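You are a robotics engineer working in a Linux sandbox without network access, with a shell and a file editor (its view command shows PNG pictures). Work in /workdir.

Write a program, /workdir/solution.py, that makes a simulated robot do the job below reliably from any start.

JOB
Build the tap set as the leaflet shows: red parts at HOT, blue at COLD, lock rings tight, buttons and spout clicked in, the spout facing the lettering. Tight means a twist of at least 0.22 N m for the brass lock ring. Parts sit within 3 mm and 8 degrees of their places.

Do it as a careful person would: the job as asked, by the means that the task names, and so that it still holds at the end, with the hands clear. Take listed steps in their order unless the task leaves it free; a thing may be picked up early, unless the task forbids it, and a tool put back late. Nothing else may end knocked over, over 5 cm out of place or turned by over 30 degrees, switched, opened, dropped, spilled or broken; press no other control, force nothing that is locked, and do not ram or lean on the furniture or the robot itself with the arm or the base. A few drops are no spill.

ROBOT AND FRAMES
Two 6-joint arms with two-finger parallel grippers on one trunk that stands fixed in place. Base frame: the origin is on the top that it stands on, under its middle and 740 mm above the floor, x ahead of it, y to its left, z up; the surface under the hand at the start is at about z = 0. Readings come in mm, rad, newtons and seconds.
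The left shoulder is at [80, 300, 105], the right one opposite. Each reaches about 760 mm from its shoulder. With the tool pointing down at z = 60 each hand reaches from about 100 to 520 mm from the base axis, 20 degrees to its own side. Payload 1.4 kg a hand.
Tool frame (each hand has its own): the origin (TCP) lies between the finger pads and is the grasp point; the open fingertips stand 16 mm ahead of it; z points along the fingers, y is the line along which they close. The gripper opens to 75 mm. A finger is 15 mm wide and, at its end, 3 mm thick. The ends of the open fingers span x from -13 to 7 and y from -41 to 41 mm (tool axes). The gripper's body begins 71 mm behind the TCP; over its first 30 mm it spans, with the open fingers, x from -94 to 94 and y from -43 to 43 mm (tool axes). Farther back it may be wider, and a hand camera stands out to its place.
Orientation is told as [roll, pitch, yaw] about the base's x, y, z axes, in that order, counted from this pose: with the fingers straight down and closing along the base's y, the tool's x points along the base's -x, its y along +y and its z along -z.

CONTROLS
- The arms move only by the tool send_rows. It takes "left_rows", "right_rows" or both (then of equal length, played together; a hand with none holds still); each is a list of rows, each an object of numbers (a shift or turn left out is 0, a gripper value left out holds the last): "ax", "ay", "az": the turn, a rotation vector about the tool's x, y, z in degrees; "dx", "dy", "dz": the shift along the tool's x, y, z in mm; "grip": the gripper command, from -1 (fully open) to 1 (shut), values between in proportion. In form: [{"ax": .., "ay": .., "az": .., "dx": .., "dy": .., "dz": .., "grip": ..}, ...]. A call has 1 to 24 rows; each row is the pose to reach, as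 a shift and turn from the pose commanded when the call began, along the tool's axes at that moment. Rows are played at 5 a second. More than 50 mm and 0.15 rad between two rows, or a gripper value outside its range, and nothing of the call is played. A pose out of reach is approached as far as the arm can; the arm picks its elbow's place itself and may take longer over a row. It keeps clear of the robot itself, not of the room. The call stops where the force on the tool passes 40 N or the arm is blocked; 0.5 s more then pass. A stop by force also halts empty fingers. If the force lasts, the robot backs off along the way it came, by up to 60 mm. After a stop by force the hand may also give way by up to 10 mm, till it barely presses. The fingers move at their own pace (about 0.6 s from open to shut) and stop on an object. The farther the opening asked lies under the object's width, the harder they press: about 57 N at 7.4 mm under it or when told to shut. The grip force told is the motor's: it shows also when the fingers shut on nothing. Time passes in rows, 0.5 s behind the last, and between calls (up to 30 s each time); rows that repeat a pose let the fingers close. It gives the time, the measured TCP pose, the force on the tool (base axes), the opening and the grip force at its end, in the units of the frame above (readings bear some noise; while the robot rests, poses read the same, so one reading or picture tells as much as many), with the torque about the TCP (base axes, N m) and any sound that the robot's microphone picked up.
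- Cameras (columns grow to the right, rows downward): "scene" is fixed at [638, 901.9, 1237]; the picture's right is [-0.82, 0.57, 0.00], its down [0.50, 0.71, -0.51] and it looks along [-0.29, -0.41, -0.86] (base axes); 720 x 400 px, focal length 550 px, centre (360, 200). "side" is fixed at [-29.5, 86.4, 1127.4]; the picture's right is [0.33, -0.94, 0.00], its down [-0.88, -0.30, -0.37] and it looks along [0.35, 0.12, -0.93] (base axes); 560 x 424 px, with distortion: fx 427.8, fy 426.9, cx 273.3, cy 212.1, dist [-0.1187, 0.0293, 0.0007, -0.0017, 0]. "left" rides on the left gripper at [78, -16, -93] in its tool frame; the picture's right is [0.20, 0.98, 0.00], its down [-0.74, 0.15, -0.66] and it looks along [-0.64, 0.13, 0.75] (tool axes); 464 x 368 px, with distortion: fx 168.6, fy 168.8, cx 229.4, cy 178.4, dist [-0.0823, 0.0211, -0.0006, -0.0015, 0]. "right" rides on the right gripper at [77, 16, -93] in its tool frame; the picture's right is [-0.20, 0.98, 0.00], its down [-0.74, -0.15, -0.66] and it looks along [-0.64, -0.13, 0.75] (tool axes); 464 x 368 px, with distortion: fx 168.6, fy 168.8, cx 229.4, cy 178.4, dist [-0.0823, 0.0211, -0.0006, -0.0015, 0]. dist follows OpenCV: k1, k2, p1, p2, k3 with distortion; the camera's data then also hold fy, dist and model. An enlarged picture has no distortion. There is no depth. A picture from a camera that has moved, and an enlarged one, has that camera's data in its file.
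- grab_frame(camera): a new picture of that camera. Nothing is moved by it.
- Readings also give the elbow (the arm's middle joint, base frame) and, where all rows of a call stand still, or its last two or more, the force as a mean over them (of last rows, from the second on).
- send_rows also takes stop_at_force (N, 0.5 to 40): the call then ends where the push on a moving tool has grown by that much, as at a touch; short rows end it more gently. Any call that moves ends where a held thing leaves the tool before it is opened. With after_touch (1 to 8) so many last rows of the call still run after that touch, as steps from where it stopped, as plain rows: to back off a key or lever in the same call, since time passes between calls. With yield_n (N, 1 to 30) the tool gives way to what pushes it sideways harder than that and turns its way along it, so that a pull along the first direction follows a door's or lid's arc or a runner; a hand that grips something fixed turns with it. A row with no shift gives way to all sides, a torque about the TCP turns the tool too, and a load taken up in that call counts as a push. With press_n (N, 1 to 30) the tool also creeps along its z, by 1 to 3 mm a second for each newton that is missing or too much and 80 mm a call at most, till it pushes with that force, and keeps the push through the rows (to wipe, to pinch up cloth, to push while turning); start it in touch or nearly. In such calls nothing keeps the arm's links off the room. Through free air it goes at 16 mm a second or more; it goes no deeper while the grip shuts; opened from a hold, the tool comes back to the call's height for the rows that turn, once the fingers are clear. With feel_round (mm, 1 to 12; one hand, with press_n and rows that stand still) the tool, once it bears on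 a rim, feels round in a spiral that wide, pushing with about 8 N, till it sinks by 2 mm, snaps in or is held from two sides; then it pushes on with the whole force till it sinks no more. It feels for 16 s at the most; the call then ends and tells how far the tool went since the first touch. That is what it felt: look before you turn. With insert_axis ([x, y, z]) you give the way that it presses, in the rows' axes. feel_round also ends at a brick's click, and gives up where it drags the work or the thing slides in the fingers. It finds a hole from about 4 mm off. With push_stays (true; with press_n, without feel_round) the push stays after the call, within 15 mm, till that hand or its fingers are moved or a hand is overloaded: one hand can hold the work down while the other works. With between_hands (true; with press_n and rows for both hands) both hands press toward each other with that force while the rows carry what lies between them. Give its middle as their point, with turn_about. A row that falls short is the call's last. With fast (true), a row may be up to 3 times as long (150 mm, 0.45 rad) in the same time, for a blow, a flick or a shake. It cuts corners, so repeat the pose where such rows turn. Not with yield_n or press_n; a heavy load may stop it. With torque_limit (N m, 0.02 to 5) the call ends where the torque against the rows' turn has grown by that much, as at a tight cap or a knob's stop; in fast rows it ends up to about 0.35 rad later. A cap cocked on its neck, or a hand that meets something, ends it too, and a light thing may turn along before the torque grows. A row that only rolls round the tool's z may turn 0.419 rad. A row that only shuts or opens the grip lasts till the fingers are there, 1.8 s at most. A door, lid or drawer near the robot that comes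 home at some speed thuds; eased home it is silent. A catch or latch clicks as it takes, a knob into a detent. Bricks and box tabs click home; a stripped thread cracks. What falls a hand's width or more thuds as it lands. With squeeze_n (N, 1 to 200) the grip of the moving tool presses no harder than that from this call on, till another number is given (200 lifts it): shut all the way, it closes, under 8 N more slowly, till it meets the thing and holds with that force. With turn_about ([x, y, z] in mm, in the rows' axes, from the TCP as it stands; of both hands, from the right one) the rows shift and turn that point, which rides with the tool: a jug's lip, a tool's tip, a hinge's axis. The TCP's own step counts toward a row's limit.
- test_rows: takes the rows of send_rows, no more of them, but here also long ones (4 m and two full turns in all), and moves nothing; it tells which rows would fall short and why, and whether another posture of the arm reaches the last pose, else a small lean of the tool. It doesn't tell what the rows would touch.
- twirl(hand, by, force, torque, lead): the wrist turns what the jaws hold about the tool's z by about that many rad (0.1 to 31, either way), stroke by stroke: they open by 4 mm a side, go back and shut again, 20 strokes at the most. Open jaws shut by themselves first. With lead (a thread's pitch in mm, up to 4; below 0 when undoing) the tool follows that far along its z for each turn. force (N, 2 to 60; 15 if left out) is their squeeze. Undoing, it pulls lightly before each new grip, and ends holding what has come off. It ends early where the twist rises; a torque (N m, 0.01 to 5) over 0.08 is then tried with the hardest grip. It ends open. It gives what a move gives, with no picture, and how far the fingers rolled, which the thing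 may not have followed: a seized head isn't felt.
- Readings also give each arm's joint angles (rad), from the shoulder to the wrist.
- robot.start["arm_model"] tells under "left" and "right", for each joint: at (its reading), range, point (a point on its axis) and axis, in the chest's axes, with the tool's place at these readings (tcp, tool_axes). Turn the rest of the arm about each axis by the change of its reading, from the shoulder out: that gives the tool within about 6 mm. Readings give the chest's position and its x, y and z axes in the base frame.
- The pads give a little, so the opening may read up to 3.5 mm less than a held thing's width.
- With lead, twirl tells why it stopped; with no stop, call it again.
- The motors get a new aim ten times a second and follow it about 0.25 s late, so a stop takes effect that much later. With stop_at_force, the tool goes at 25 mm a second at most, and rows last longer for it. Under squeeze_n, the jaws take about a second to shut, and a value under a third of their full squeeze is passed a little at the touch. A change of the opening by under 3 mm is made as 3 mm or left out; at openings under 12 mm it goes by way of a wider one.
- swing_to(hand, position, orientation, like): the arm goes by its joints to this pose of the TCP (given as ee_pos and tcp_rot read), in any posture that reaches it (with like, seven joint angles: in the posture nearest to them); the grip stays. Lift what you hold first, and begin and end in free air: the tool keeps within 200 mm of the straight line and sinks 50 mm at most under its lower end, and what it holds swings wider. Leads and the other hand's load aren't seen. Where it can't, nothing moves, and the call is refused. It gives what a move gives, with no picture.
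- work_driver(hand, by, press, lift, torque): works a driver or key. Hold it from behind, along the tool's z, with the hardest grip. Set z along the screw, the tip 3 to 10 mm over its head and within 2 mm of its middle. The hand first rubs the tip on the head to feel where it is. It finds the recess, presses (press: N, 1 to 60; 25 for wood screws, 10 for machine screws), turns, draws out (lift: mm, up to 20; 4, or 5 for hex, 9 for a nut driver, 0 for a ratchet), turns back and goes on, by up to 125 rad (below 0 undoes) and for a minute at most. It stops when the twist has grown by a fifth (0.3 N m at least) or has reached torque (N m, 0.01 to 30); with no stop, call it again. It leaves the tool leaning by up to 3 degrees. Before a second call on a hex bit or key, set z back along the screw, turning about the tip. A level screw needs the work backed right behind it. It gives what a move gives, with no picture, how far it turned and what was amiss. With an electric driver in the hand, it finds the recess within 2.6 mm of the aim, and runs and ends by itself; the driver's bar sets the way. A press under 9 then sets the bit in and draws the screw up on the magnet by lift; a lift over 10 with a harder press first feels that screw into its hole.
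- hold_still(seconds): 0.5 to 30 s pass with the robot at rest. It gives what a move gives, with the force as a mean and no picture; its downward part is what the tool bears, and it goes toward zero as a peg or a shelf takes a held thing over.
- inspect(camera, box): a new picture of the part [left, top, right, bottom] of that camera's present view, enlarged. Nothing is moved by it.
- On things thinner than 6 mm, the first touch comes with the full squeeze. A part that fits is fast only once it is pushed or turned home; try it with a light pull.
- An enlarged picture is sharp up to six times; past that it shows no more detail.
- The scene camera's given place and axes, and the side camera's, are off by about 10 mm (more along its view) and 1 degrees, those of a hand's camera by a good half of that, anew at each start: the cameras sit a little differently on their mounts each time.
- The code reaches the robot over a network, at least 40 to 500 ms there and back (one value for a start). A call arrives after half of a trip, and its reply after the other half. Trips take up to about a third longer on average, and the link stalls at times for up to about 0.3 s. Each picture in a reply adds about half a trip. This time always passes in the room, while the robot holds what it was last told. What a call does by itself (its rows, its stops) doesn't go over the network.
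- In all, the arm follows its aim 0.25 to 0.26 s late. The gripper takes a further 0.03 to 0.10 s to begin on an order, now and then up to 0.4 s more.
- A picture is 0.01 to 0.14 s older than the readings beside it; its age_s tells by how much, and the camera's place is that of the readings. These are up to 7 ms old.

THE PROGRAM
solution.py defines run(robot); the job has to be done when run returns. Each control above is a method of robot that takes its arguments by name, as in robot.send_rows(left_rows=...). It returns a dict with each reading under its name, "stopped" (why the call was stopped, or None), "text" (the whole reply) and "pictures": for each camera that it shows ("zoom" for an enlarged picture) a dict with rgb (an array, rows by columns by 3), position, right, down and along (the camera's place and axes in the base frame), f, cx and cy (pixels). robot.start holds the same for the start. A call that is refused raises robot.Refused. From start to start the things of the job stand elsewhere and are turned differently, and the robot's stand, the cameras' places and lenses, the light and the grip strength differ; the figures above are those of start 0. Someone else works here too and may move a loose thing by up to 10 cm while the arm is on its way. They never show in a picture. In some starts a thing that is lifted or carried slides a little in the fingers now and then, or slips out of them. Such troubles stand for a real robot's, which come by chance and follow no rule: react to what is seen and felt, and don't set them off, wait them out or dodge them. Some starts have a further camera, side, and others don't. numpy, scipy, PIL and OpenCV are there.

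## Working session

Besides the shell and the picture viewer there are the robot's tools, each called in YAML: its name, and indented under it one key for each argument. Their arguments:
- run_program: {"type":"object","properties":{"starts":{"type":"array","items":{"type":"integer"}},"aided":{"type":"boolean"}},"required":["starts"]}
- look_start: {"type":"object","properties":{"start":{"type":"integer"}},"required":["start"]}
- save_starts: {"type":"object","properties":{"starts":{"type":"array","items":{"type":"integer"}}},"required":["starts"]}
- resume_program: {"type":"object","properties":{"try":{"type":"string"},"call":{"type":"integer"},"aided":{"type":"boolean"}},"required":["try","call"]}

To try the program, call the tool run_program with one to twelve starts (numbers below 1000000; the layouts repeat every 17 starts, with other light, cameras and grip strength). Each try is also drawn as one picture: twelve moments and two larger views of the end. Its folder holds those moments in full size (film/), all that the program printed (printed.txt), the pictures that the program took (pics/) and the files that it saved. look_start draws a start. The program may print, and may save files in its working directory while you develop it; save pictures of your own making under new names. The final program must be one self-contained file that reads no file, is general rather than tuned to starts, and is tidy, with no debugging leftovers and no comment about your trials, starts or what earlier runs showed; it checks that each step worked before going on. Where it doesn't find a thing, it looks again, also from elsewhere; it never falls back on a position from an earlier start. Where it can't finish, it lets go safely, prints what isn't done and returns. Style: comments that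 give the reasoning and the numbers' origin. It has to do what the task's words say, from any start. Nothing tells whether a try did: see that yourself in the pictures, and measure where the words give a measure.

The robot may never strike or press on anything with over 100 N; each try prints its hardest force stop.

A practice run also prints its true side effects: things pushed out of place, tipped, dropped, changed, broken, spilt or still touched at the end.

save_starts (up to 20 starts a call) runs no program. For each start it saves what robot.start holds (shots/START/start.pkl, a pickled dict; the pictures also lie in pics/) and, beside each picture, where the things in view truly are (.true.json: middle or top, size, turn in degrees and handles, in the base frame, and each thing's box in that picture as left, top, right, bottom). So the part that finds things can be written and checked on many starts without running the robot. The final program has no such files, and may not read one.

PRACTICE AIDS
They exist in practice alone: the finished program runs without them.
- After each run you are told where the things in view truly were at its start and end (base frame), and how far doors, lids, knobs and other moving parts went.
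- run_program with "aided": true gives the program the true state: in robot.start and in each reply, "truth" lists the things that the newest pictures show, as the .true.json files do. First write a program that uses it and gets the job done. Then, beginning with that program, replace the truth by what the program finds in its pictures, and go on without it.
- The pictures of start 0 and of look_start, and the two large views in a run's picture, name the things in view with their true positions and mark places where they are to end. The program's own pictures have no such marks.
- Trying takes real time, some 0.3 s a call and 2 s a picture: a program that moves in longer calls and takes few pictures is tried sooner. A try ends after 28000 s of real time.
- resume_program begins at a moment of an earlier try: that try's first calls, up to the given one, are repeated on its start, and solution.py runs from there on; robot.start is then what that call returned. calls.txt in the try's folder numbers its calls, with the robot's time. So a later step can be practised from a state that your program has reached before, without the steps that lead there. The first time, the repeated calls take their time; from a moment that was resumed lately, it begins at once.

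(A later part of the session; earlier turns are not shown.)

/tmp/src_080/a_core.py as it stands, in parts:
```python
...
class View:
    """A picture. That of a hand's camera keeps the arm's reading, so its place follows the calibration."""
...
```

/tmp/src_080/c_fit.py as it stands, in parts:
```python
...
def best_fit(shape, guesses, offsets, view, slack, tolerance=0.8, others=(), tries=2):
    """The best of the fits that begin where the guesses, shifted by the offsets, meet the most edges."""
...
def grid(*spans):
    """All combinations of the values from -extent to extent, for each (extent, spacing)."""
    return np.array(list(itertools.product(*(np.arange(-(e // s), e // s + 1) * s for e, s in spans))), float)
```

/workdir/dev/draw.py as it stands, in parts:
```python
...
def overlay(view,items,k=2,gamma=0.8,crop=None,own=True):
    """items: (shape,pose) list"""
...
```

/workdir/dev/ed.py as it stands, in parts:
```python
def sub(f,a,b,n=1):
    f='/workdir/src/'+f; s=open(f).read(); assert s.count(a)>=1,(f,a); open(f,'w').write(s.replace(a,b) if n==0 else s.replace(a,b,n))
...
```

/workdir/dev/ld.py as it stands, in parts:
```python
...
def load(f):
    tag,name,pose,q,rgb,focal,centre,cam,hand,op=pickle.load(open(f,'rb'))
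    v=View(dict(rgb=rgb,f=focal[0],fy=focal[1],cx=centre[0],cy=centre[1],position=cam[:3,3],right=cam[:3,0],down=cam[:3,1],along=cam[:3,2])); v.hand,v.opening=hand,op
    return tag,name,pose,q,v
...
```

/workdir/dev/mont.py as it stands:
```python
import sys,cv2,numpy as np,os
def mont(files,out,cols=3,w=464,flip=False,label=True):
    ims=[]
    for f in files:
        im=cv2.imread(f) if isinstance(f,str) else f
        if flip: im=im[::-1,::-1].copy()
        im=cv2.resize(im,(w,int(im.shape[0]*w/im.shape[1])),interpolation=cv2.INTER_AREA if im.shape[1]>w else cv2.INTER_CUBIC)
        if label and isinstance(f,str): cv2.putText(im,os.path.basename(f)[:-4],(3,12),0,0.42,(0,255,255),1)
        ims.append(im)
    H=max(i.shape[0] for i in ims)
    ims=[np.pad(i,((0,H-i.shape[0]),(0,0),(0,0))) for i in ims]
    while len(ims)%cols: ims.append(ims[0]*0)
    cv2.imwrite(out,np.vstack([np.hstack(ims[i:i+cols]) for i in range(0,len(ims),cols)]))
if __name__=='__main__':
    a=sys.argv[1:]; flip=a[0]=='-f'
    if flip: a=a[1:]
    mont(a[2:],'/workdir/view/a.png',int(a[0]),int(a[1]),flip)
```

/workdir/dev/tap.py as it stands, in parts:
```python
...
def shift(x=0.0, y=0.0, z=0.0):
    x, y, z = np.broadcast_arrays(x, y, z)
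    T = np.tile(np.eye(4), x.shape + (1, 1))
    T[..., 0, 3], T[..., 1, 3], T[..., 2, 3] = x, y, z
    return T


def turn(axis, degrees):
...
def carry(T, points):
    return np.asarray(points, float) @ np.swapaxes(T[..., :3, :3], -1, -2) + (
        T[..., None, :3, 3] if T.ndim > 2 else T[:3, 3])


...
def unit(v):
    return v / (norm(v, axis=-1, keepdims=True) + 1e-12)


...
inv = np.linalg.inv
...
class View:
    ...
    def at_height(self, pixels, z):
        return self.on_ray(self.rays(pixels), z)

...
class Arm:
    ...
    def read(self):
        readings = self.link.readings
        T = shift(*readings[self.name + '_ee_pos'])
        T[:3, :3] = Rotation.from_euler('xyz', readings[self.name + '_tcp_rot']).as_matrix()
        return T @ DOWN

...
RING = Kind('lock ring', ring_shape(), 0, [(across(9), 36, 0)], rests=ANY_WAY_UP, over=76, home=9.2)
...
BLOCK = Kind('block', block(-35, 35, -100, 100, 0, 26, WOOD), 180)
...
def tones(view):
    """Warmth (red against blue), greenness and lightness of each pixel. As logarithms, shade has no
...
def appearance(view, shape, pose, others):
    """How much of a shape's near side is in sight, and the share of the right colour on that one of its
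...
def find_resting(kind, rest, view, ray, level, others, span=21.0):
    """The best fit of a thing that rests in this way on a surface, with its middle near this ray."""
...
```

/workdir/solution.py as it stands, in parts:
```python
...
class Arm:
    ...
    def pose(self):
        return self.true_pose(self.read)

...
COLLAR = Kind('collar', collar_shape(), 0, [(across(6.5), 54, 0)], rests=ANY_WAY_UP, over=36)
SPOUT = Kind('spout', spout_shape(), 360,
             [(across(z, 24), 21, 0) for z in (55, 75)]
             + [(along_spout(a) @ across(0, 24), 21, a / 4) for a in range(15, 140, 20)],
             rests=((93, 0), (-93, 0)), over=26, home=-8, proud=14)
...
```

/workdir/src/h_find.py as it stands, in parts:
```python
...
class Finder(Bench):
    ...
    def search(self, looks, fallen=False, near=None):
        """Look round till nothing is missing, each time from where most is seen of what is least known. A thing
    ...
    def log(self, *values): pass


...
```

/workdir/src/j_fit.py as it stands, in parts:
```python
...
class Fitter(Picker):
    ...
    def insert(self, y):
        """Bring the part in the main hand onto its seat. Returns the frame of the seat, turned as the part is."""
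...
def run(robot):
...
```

View /workdir/view/a.png

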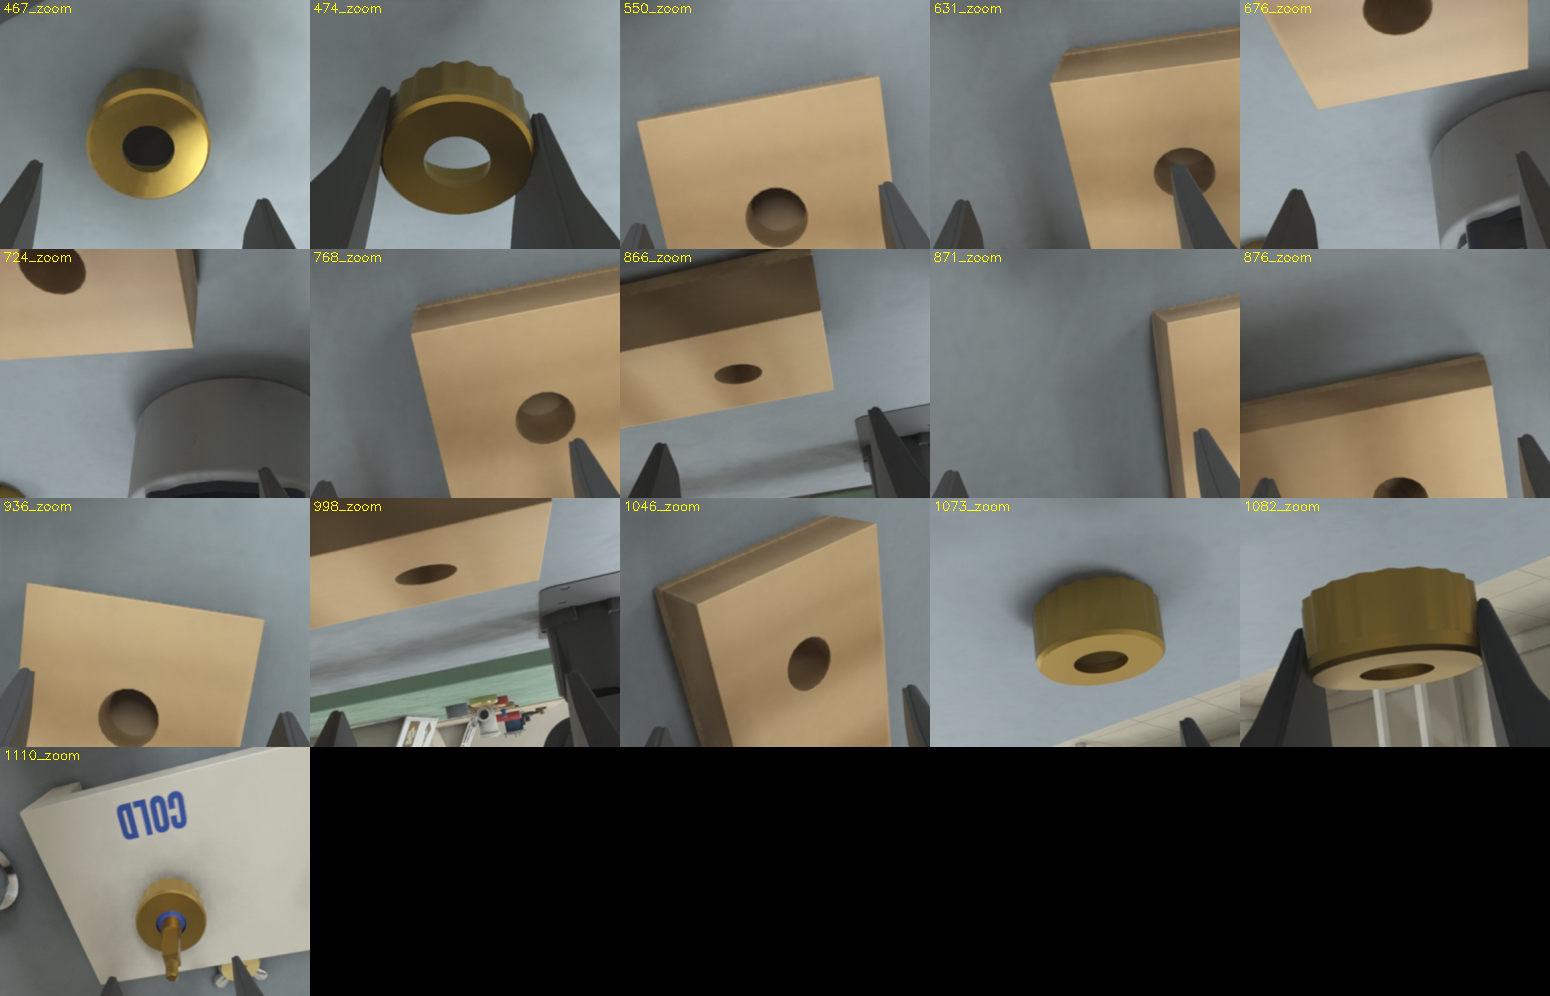

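```bash
cd /workdir && cat > dev/rp7019.py <<'EOF'
import sys,glob,os,json,subprocess
sys.path.insert(0,'/workdir/dev')
from ld import *
from PIL import Image
d='/workdir/runs/082_start7019'
calls=[l.split() for l in open(d+'/calls.txt') if l.split()[-1] in('inspect','grab_frame')]
pics=sorted([p for p in glob.glob(d+'/pics/*.png') if not os.path.basename(p).startswith('000_')],key=lambda p:int(os.path.basename(p).split('_')[0]))
M={int(c[0]):p for c,p in zip(calls,pics)}
def view(n):
    J=json.load(open(M[n][:-3]+'json')); J['rgb']=np.array(Image.open(M[n]).convert('RGB'))
    return View(J)
if __name__=='__main__':
    subprocess.run(['python3','dev/mont.py','5','310']+[M[n] for n in (496,575,618,666,709,805,871,935,982)])
EOF
python3 dev/rp7019.py; grep -n "def find_resting" -A32 src/f_search.py; sed -n 1,40p src/d_colour.py; sed -n 120,160p src/a_core.py
```

```text
119:def find_resting(kind, rest, view, ray, level, others, span=21.0):
120-    """The best fit of a thing that rests in this way on a surface, with its middle near this ray."""
121-    place = view.on_ray(ray, level + carry(rest, kind.shape.middle)[2])
122-    period = kind.period if abs(rest[2, 2]) > 0.99 else 360
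123-    guesses = shift(*place[:2], level) @ turn('z', np.arange(0, period or 1, 6 if kind is BLOCK else 10)) @ rest
124-    stride = span / 14
125-    offsets = grid((span, stride), (span, stride), (0, 1))
126-    # The block is held level firmly, since its long edges would outvote a weaker hold.
127-    tilt = 0.08 if kind is BLOCK else 1.0 if rest[2, 2] > 0.99 else 4.0
128-    return best_fit(kind.shape, guesses, offsets, view, [3, 3, 3, tilt, tilt, 5], 0.8 * stride, others)
# ----------------------------------------------------------------------------------------------
# Colours
# ----------------------------------------------------------------------------------------------

def tones(view):
    """Warmth (red against blue), greenness and lightness of each pixel. As logarithms, shade has no
    effect on the first two."""
    if not hasattr(view, 'tones'):
        r, g, b = np.moveaxis(np.log(cv2.GaussianBlur(view.rgb.astype(np.float32), (0, 0), 0.8) + 8), -1, 0)
        view.tones = np.stack([r - b, g - (r + b) / 2, (r + g + b) / 3], axis=-1)
    return view.tones


def coloured(view, material):
    """The pixels that may show this material. Warmth and greenness are about 1.0 and -0.4 for red, -0.8
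    and -0.1 for blue, 0.8 and 0.2 for brass, 0.4 and 0.14 for gold, and near 0 for the table and chrome."""
    warm, green, _ = np.moveaxis(tones(view), -1, 0)
    if material == RED:
        return (warm > 0.35) & (green < -0.14)
    if material == BLUE:
        return warm < -0.45
    if material in (BRASS, GOLD):
        return (warm > 0.22) & (green > 0.12 * warm)
    return (warm > 0.3) & (np.abs(green) < 0.15) if material == WOOD else np.abs(warm) < 0.35


def appearance(view, shape, pose, others):
    """How much of a shape's near side is in sight, and the share of the right colour on that one of its
    materials which has the least."""
    points, faces = shape.scatter(900)
    eye, materials = carry(inv(pose), view.eye), shape.materials[faces]
    near = (np.sum(unit(eye - points) * shape.normals[faces], axis=1) > 0.3) & ~shape.hides(eye, points)
    points = carry(pose, points)
    seen = near & in_sight(view, points, others)
    pixels = view.project(points)
    picks = [(m, seen & (materials == m)) for m in set(materials) - {DARK}]
    shares = [look_up(view, coloured(view, m), pixels[pick]).mean() for m, pick in picks if pick.sum() > 4]
    return seen.sum() / near.sum(), min(shares, default=0.0)


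def camera_pose(picture):
    T = shift(*picture['position'])
    T[:3, :3] = Rotation.from_matrix(np.c_[picture['right'], picture['down'], picture['along']]).as_matrix()
    return T


class View:
    """A picture. That of a hand's camera keeps the arm's reading, so its place follows the calibration."""

    def __init__(self, picture, arm=None):
        self.rgb = picture['rgb']
        self.size = np.array(self.rgb.shape[1::-1])
        self.focal = np.array([picture['f'], picture.get('fy', picture['f'])])
        self.centre = np.array([picture['cx'], picture['cy']])
        self.dist = np.array(picture.get('dist', np.zeros(5)), float)
        self.arm, self.pose = arm, camera_pose(picture)
        if arm:
            self.read = self.pose @ inv(arm.told_mount)
            self.opening = arm.opening
            self.update()

    def update(self):
        self.hand = self.arm.true_pose(self.read)
        self.pose = self.hand @ self.arm.mount

    @property
    def eye(self):
        return self.pose[:3, 3]

    def project(self, points):
        """Pixels of points in the base frame; far outside the picture for those out of view."""
        X = (points - self.eye) @ self.pose[:3, :3]
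        xy = X[..., :2] / np.maximum(X[..., 2:], 1e-3)
        r2 = np.sum(xy * xy, axis=-1, keepdims=True)
        xy = np.where(r2 < 6.0, xy, 50.0)       # the lens formula folds back beyond the field of view
        if self.dist.any():
            k1, k2, p1, p2, k3 = self.dist
            r2, x, y = np.minimum(r2, 6.0), xy[..., :1], xy[..., 1:]
            xy = xy * (1 + r2 * (k1 + r2 * (k2 + r2 * k3))) + np.concatenate(
                [2 * p1 * x * y + p2 * (r2 + 2 * x * x), p1 * (r2 + 2 * y * y) + 2 * p2 * x * y], axis=-1)
        return xy * self.focal + self.centre
```

View /workdir/view/a.png

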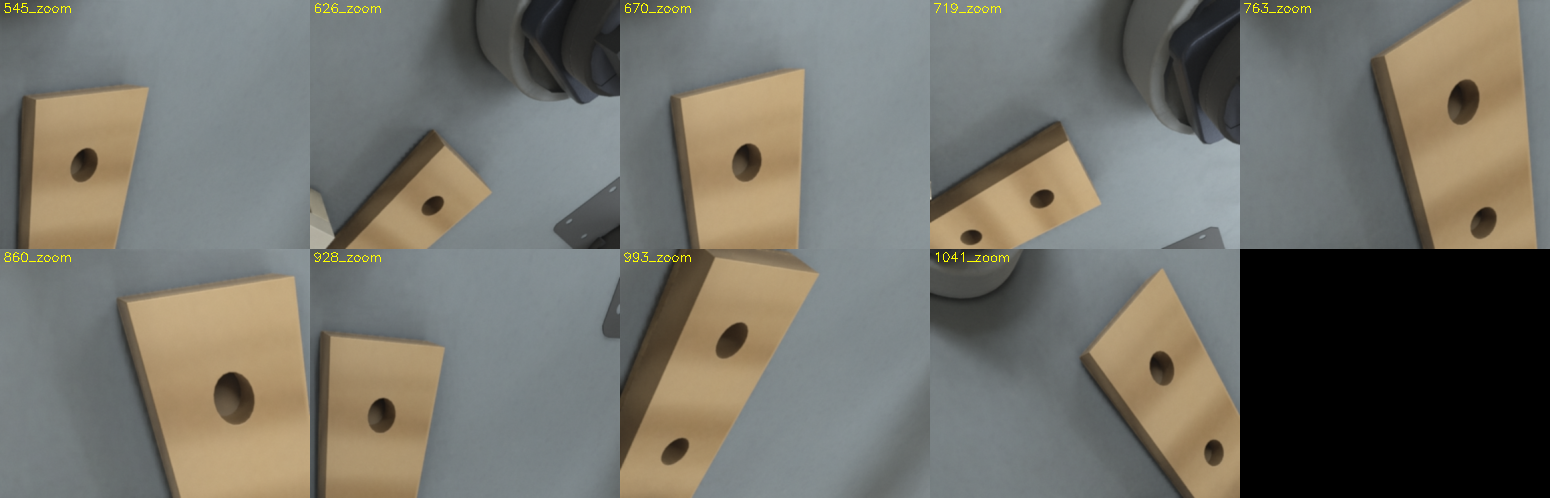

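```bash
cd /workdir && cat > dev/rp7019b.py <<'EOF'
import sys
sys.path.insert(0,'/workdir/dev')
from rp7019 import *
ims=[]
for n in (496,575,618,666,709,805,871,935,982):
    v=view(n); v.own=lambda:[]
    mid=v.size/2
    ray=unit(v.at_height(mid[None].astype(float),0.0)[0]-v.eye)
    b0=shift(199,33)@turn('z',-92)
    bf=best_fit(BLOCK.shape,b0[None],grid((24,2),(24,2),(0,1)),v,[8,8,6,2,2,4])
    bp=bf.pose; lv=bp[2,3]
    best=None
    for level in (0.0,26.0):
        for k,rest in enumerate(RING.rests):
            fit=find_resting(RING,rest,v,ray,level+lv,[(BLOCK.shape,bp)])
            sh,co=appearance(v,RING.shape,fit.pose,[(BLOCK.shape,bp)])
            if fit.quality>0.36: print(n,'blockq %.2f'%bf.quality,'level',level,'rest',k,'q %.2f share %.2f col %.2f'%(fit.quality,sh,co),'in block frame',carry(inv(bp),carry(fit.pose,RING.shape.middle)).round(),flush=True)
            if best is None or fit.quality>best.quality: best=fit
    cv2.imwrite(f'/tmp/f{n}.png',overlay(v,[(RING.shape,best.pose)],k=1)); ims.append(f'/tmp/f{n}.png')
subprocess.run(['python3','dev/mont.py','5','310']+ims)
EOF
python3 dev/rp7019b.py; sed -n '/^class Fit/,/^def best_fit/p' src/c_fit.py
```

```text
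575 blockq 0.31 level 26.0 rest 1 q 0.43 share 1.00 col 0.06 in block frame [  26. -108.   52.]
709 blockq 0.32 level 0.0 rest 2 q 0.44 share 0.01 col 0.00 in block frame [ 13. -84.  17.]
805 blockq 0.46 level 0.0 rest 0 q 0.37 share 0.02 col 0.00 in block frame [ 17. -83.  12.]
805 blockq 0.46 level 0.0 rest 2 q 0.38 share 0.02 col 0.00 in block frame [ 17. -83.  12.]
805 blockq 0.46 level 26.0 rest 1 q 0.37 share 1.00 col 0.76 in block frame [ 31. -85.  48.]
871 blockq 0.40 level 0.0 rest 1 q 0.46 share 1.00 col 0.00 in block frame [-72. -81.  26.]
class Fit:
    """The pose in which a shape's edges lie on those of the pictures, near a guess.

    slack gives the guess's errors (3 mm and 3 degrees along the shape's own axes, or a 6 x 6 matrix of
    their inverse covariance); reaches the distances in mm over which edges are matched, pass by pass.
    """

    def __init__(self, shape, guess, views, slack, reaches=(1.5, 0.8, 0.4, 0.2), others=(), past_hand=True):
        prior = np.diag(1 / np.square(slack)) if np.ndim(slack) == 1 else slack
        nudges = np.array([step(v) for v in 0.05 * np.eye(6)])
        self.pose = guess
        for reach in reaches:
            self.marks = [Marks(shape, self.pose, view, reach, [*others, *view.own() * past_hand]) for view in views]
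            jacobians = [m.moves(self.pose @ nudges).T / 0.05 for m in self.marks]
            x, back = np.zeros(6), gap(self.pose, guess)
            for _ in range(6):
                self.information, pull, hits = np.zeros((6, 6)), prior @ back, []
                for m, J in zip(self.marks, jacobians):
                    offsets, sure = m.match(J @ x)
                    weighted = J.T * sure * m.weights
                    self.information += weighted @ J
                    pull += weighted @ offsets
                    hits.append(sure)
                x = np.linalg.solve(self.information + prior, pull)
            self.pose = self.pose @ step(x)
        hits = np.concatenate(hits)
        self.quality = hits.sum() / (len(hits) + 5)


def finest(fits):
    return max(fits, key=lambda fit: fit.quality)


def edge_scores(shape, pose, offsets, view, tolerance, others=()):
    """For each shift of the pose (mm, base axes): the mean contrast within a tolerance (mm) of its edges."""
    scale = view.scale(carry(pose, shape.middle))
    points, tangents = shape.marks(*shape.edges(carry(inv(pose), view.eye), max(3 / scale, shape.radius / 20)))
    seen = in_sight(view, carry(pose, points), others)
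    points = carry(pose, points[seen])
    normals = edge_normals(view, points, tangents[seen] @ pose[:3, :3].T)[1]
    sectors = np.round(heading(normals) / 22.5).astype(int) % 8
    pixels = view.project(points + offsets[:, None])
    values = look_up(view, edge_maps(view, int(min(tolerance * scale, 12))), pixels, sectors) * view.inside(pixels)
    return values.sum(axis=1) / (len(points) + 5)


def best_fit(shape, guesses, offsets, view, slack, tolerance=0.8, others=(), tries=2):
```

View /workdir/view/a.png

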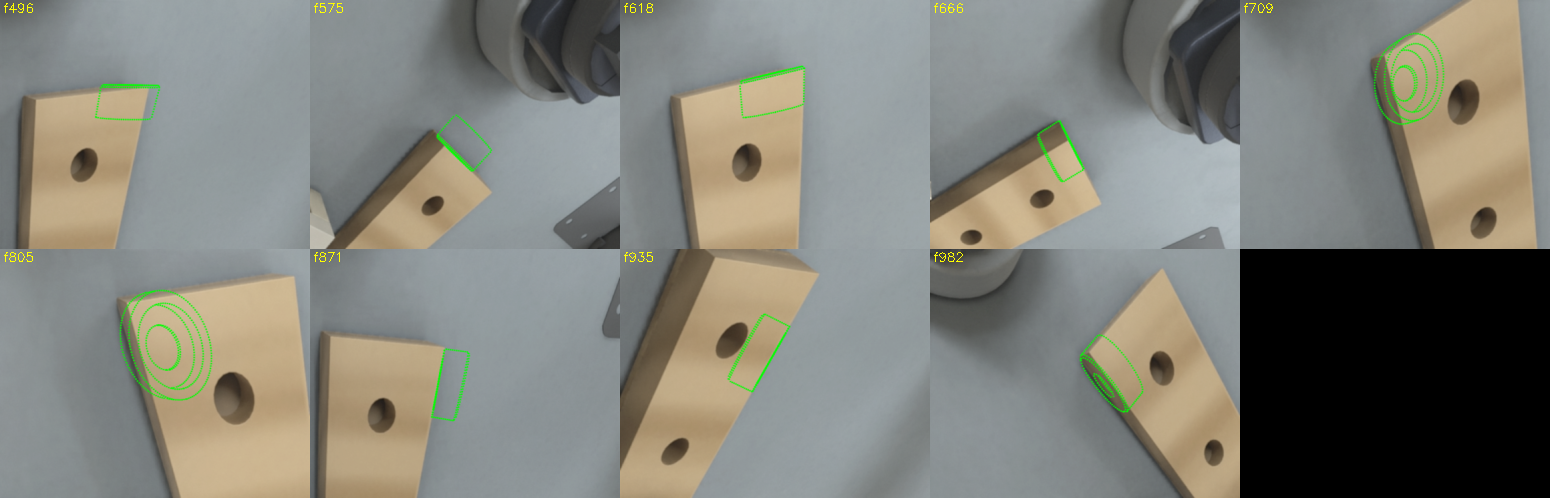

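```bash
cd /workdir && cat > dev/rp7019c.py <<'EOF'
import sys
sys.path.insert(0,'/workdir/dev')
from rp7019 import *
part=int(sys.argv[1]); out=[]
ns=[n for n in sorted(M) if 438<=n<=985 and 'zoom' in M[n]][part::2]
for n in ns:
    v=view(n); v.own=lambda:[]
    h,w=v.rgb.shape[:2]; t=tones(v)[h//3:2*h//3,w//3:2*w//3]
    if (t[...,0]>0.35).mean()<0.12: continue
    ray=unit(v.at_height((v.size/2)[None].astype(float),0.0)[0]-v.eye)
    for level in (-12.0,0.0,14.0,26.0):
        fit=find_resting(RING,RING.rests[1],v,ray,level,[])
        sh,co=appearance(v,RING.shape,fit.pose,[])
        out.append((fit.quality,co,n,level,fit.pose))
pickle.dump(out,open(f'/tmp/fq{part}.pkl','wb'))
EOF
(timeout 240 python3 dev/rp7019c.py 0 & timeout 240 python3 dev/rp7019c.py 1; wait); python3 - <<'EOF'
import sys
sys.path.insert(0,'/workdir/dev')
from rp7019 import *
o=pickle.load(open('/tmp/fq0.pkl','rb'))+pickle.load(open('/tmp/fq1.pkl','rb'))
print(len(o)); g=sorted([r for r in o if r[1]>0.3],key=lambda r:-r[0]); print(len(g))
print([ (round(r[0],2),round(r[1],2),r[2],r[3]) for r in g[:24]])
ims=[]
for k,r in enumerate(g[:10]):
    v=view(r[2]); v.own=lambda:[]
    cv2.imwrite(f'/tmp/g{k}_{int(r[0]*100)}.png',overlay(v,[(RING.shape,r[4])],k=1)); ims.append(f'/tmp/g{k}_{int(r[0]*100)}.png')
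subprocess.run(['python3','dev/mont.py','5','310']+ims)
EOF
```

```text
396
303
[(np.float64(0.57), np.float64(0.99), 810, 14.0), (np.float64(0.52), np.float64(1.0), 700, 0.0), (np.float64(0.52), np.float64(0.98), 810, 26.0), (np.float64(0.51), np.float64(1.0), 501, -12.0), (np.float64(0.51), np.float64(0.99), 810, 0.0), (np.float64(0.51), np.float64(1.0), 618, -12.0), (np.float64(0.51), np.float64(1.0), 665, 0.0), (np.float64(0.51), np.float64(0.99), 797, -12.0), (np.float64(0.51), np.float64(1.0), 804, -12.0), (np.float64(0.51), np.float64(1.0), 804, 26.0), (np.float64(0.51), np.float64(1.0), 487, 0.0), (np.float64(0.5), np.float64(1.0), 574, 14.0), (np.float64(0.5), np.float64(1.0), 574, 26.0), (np.float64(0.5), np.float64(1.0), 981, 0.0), (np.float64(0.5), np.float64(1.0), 574, -12.0), (np.float64(0.5), np.float64(0.99), 810, -12.0), (np.float64(0.5), np.float64(1.0), 574, 0.0), (np.float64(0.49), np.float64(0.96), 501, 0.0), (np.float64(0.48), np.float64(0.96), 501, 26.0), (np.float64(0.47), np.float64(0.95), 501, 14.0), (np.float64(0.46), np.float64(1.0), 666, 26.0), (np.float64(0.44), np.float64(0.93), 981, 26.0), (np.float64(0.43), np.float64(0.93), 908, 26.0), (np.float64(0.43), np.float64(0.86), 908, 0.0)]
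```

View /workdir/view/a.png

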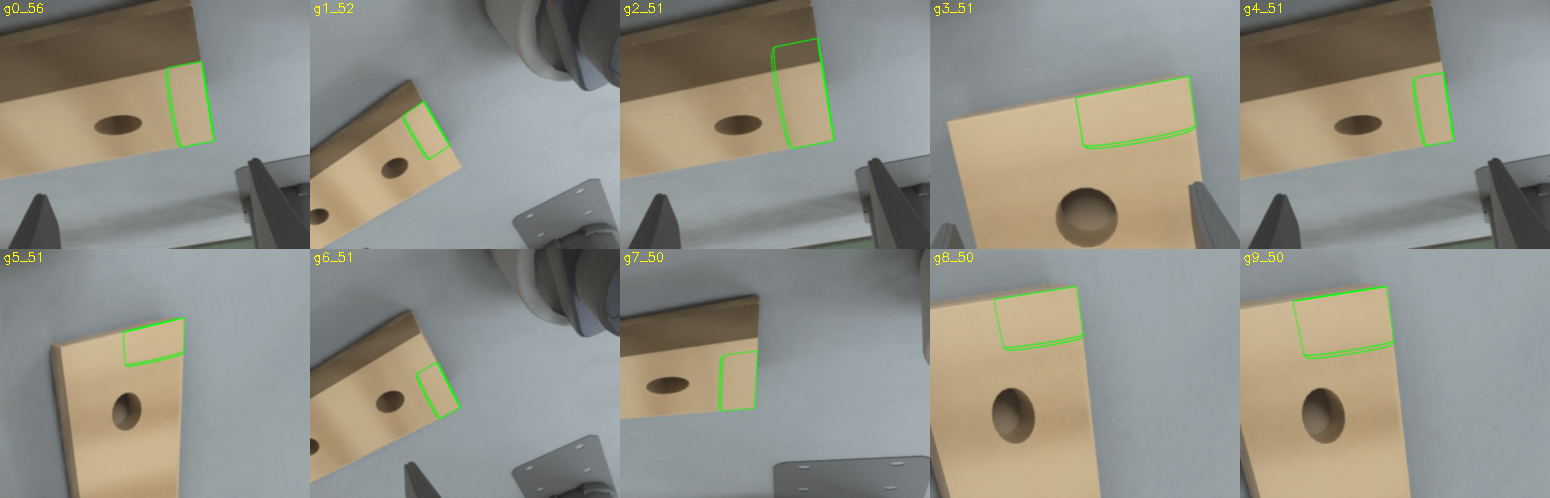

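```bash
cd /workdir && python3 - <<'EOF'
import glob,re,os,pickle
import numpy as np
for d in sorted(glob.glob('runs/0[3-8]*_start*')):
    if not os.path.exists(d+'/log.txt'): continue
    L=open(d+'/log.txt').read().split('\n')
    for i,l in enumerate(L):
        if re.search('FOUND (lock ring|collar)',l):
            m=re.search(r'#(\d+) try ([a-z ]+) ([\d.]+) ([\d.]+) ([\d.]+)',L[i-1])
            z=float(re.findall(r'[-\d.]+',l.split('[')[1])[2])
            if m and z>12:
                nxt=next((x for x in L[i:] if re.search(r'#\d+ seen '+m.group(2),x)),'')
                print(d[5:],L[i-1].strip(),'z',z,'|',nxt.strip()[:40])
EOF
grep -n "def accept" -A14 src/h_find.py
```

```text
040_start6 537 #91 try lock ring 0.54 0.98 0.97 [ 302. -221.   70.] z 64.39 | 547 #92 seen lock ring 0.58 [ 0.72  1.31
043_start13 373 #79 try lock ring 0.64 1.00 1.00 [162. 123.  16.] z 17.87 | 424 #80 seen lock ring 0.75 [ 0.47  0.8 
043_start3 566 #129 try collar 0.63 0.99 1.00 [155. -92.  29.] z 26.96 | 578 #130 seen collar 0.67 [-1.08  1.32  
044_start10 589 #122 try collar 0.64 0.95 1.00 [ 276. -549.   29.] z 27.01 | 599 #123 seen collar 0.75 [-3.55  0.95  
044_start10 824 #146 try lock ring 0.58 0.97 1.00 [ 391. -454.   12.] z 17.96 | 832 #147 seen lock ring 0.66 [ 0.7  -7.1
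044_start12 1051 #182 try collar 0.70 0.94 1.00 [ 386. -509.   27.] z 27.0 | 1063 #183 seen collar 0.77 [ 1.53 -1.62 
044_start12 1304 #246 try lock ring 0.66 1.00 1.00 [ 348. -489.   13.] z 17.91 | 1316 #247 seen lock ring 0.62 [ 0.25 -4.
044_start2 835 #182 try collar 0.70 0.98 1.00 [454.  39.  27.] z 26.99 | 845 #183 seen collar 0.74 [ 2.12  0.11  
057_start2055 714 #172 try lock ring 0.51 0.98 1.00 [121.  65.  44.] z 44.7 | 730 #173 seen lock ring 0.61 [ -5.98   6
072_start3023 569 #100 try lock ring 0.67 0.94 1.00 [ 155. -599.   14.] z 18.04 | 590 #101 seen lock ring 0.70 [ 1.46  1.2
256:    def accept(self, view, fits, level, fallen=False):
257-        """Add the best of these (kind, fit) to the known things, if both its edges and its colours are right.
258-        It has to fit a little better than a thing that is known to be there, and much better if much of it is hidden
259-        or if it is large and lies free, as chance edges then do more."""
260-        for kind, fit in sorted(fits, key=lambda pair: -pair[1].quality):
261-            share, colours = appearance(view, kind.shape, fit.pose, self.near(fit.pose[:3, 3]) + view.own())
262-            self.note('try', Thing(kind, fit.pose), view, fit, colours, share)
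263-            strict = share < 0.7 or (kind in (SPOUT, BLOCK) and not level)
264-            if fit.quality > GOOD_FIT + (0.13 if strict else 0.03) and colours > 0.3 and share > 0.4:
265-                self.things.append(Thing(kind, kind.seen_resting(fit.pose, view.eye, level), fallen))
266-                self.log('FOUND', kind.name, self.things[-1].middle)
267-                return True
268-        return False
269-
270-    def search_anew(self, thing):
```

```bash
cd /workdir && python3 - <<'EOF'
import sys; sys.path.insert(0,'dev')
from ed import *
sub('h_find.py','''        It has to fit a little better than a thing that is known to be there, and much better if much of it is hidden
        or if it is large and lies free, as chance edges then do more."""
''','''        It has to fit a little better than a thing that is known to be there, and much better where chance edges do
        more: if much of it is hidden, if it is large and lies free, or if it is a ring on its side, since that looks
        like a corner of the block, whose wood passes for brass."""
''')
sub('h_find.py','''            strict = share < 0.7 or (kind in (SPOUT, BLOCK) and not level)
''','''            edgewise = kind in (RING, COLLAR) and abs(fit.pose[2, 2]) < 0.5
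            strict = share < 0.7 or (kind in (SPOUT, BLOCK) and not level) or edgewise
''')
EOF
python3 dev/build.py && python3 dev/final.py && python3 /tmp/chk.py | grep -v "shadows [az] "; cp solution.py dev/final_083.py; diff dev/final_082.py dev/final_083.py; python3 -m py_compile solution.py; grep -c "self.log\|self.note\|truth" solution.py; python3 -c "print([(s,s%17) for s in range(8005,8017)])"
```

```text
2683 lines; longest 120
unused def run
unused global run
[]
2007,2008c2007,2009
<         It has to fit a little better than a thing that is known to be there, and much better if much of it is hidden
<         or if it is large and lies free, as chance edges then do more."""
---
>         It has to fit a little better than a thing that is known to be there, and much better where chance edges do
>         more: if much of it is hidden, if it is large and lies free, or if it is a ring on its side, since that looks
>         like a corner of the block, whose wood passes for brass."""
2011c2012,2013
<             strict = share < 0.7 or (kind in (SPOUT, BLOCK) and not level)
---
>             edgewise = kind in (RING, COLLAR) and abs(fit.pose[2, 2]) < 0.5
>             strict = share < 0.7 or (kind in (SPOUT, BLOCK) and not level) or edgewise
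0
[(8005, 15), (8006, 16), (8007, 0), (8008, 1), (8009, 2), (8010, 3), (8011, 4), (8012, 5), (8013, 6), (8014, 7), (8015, 8), (8016, 9)]
```

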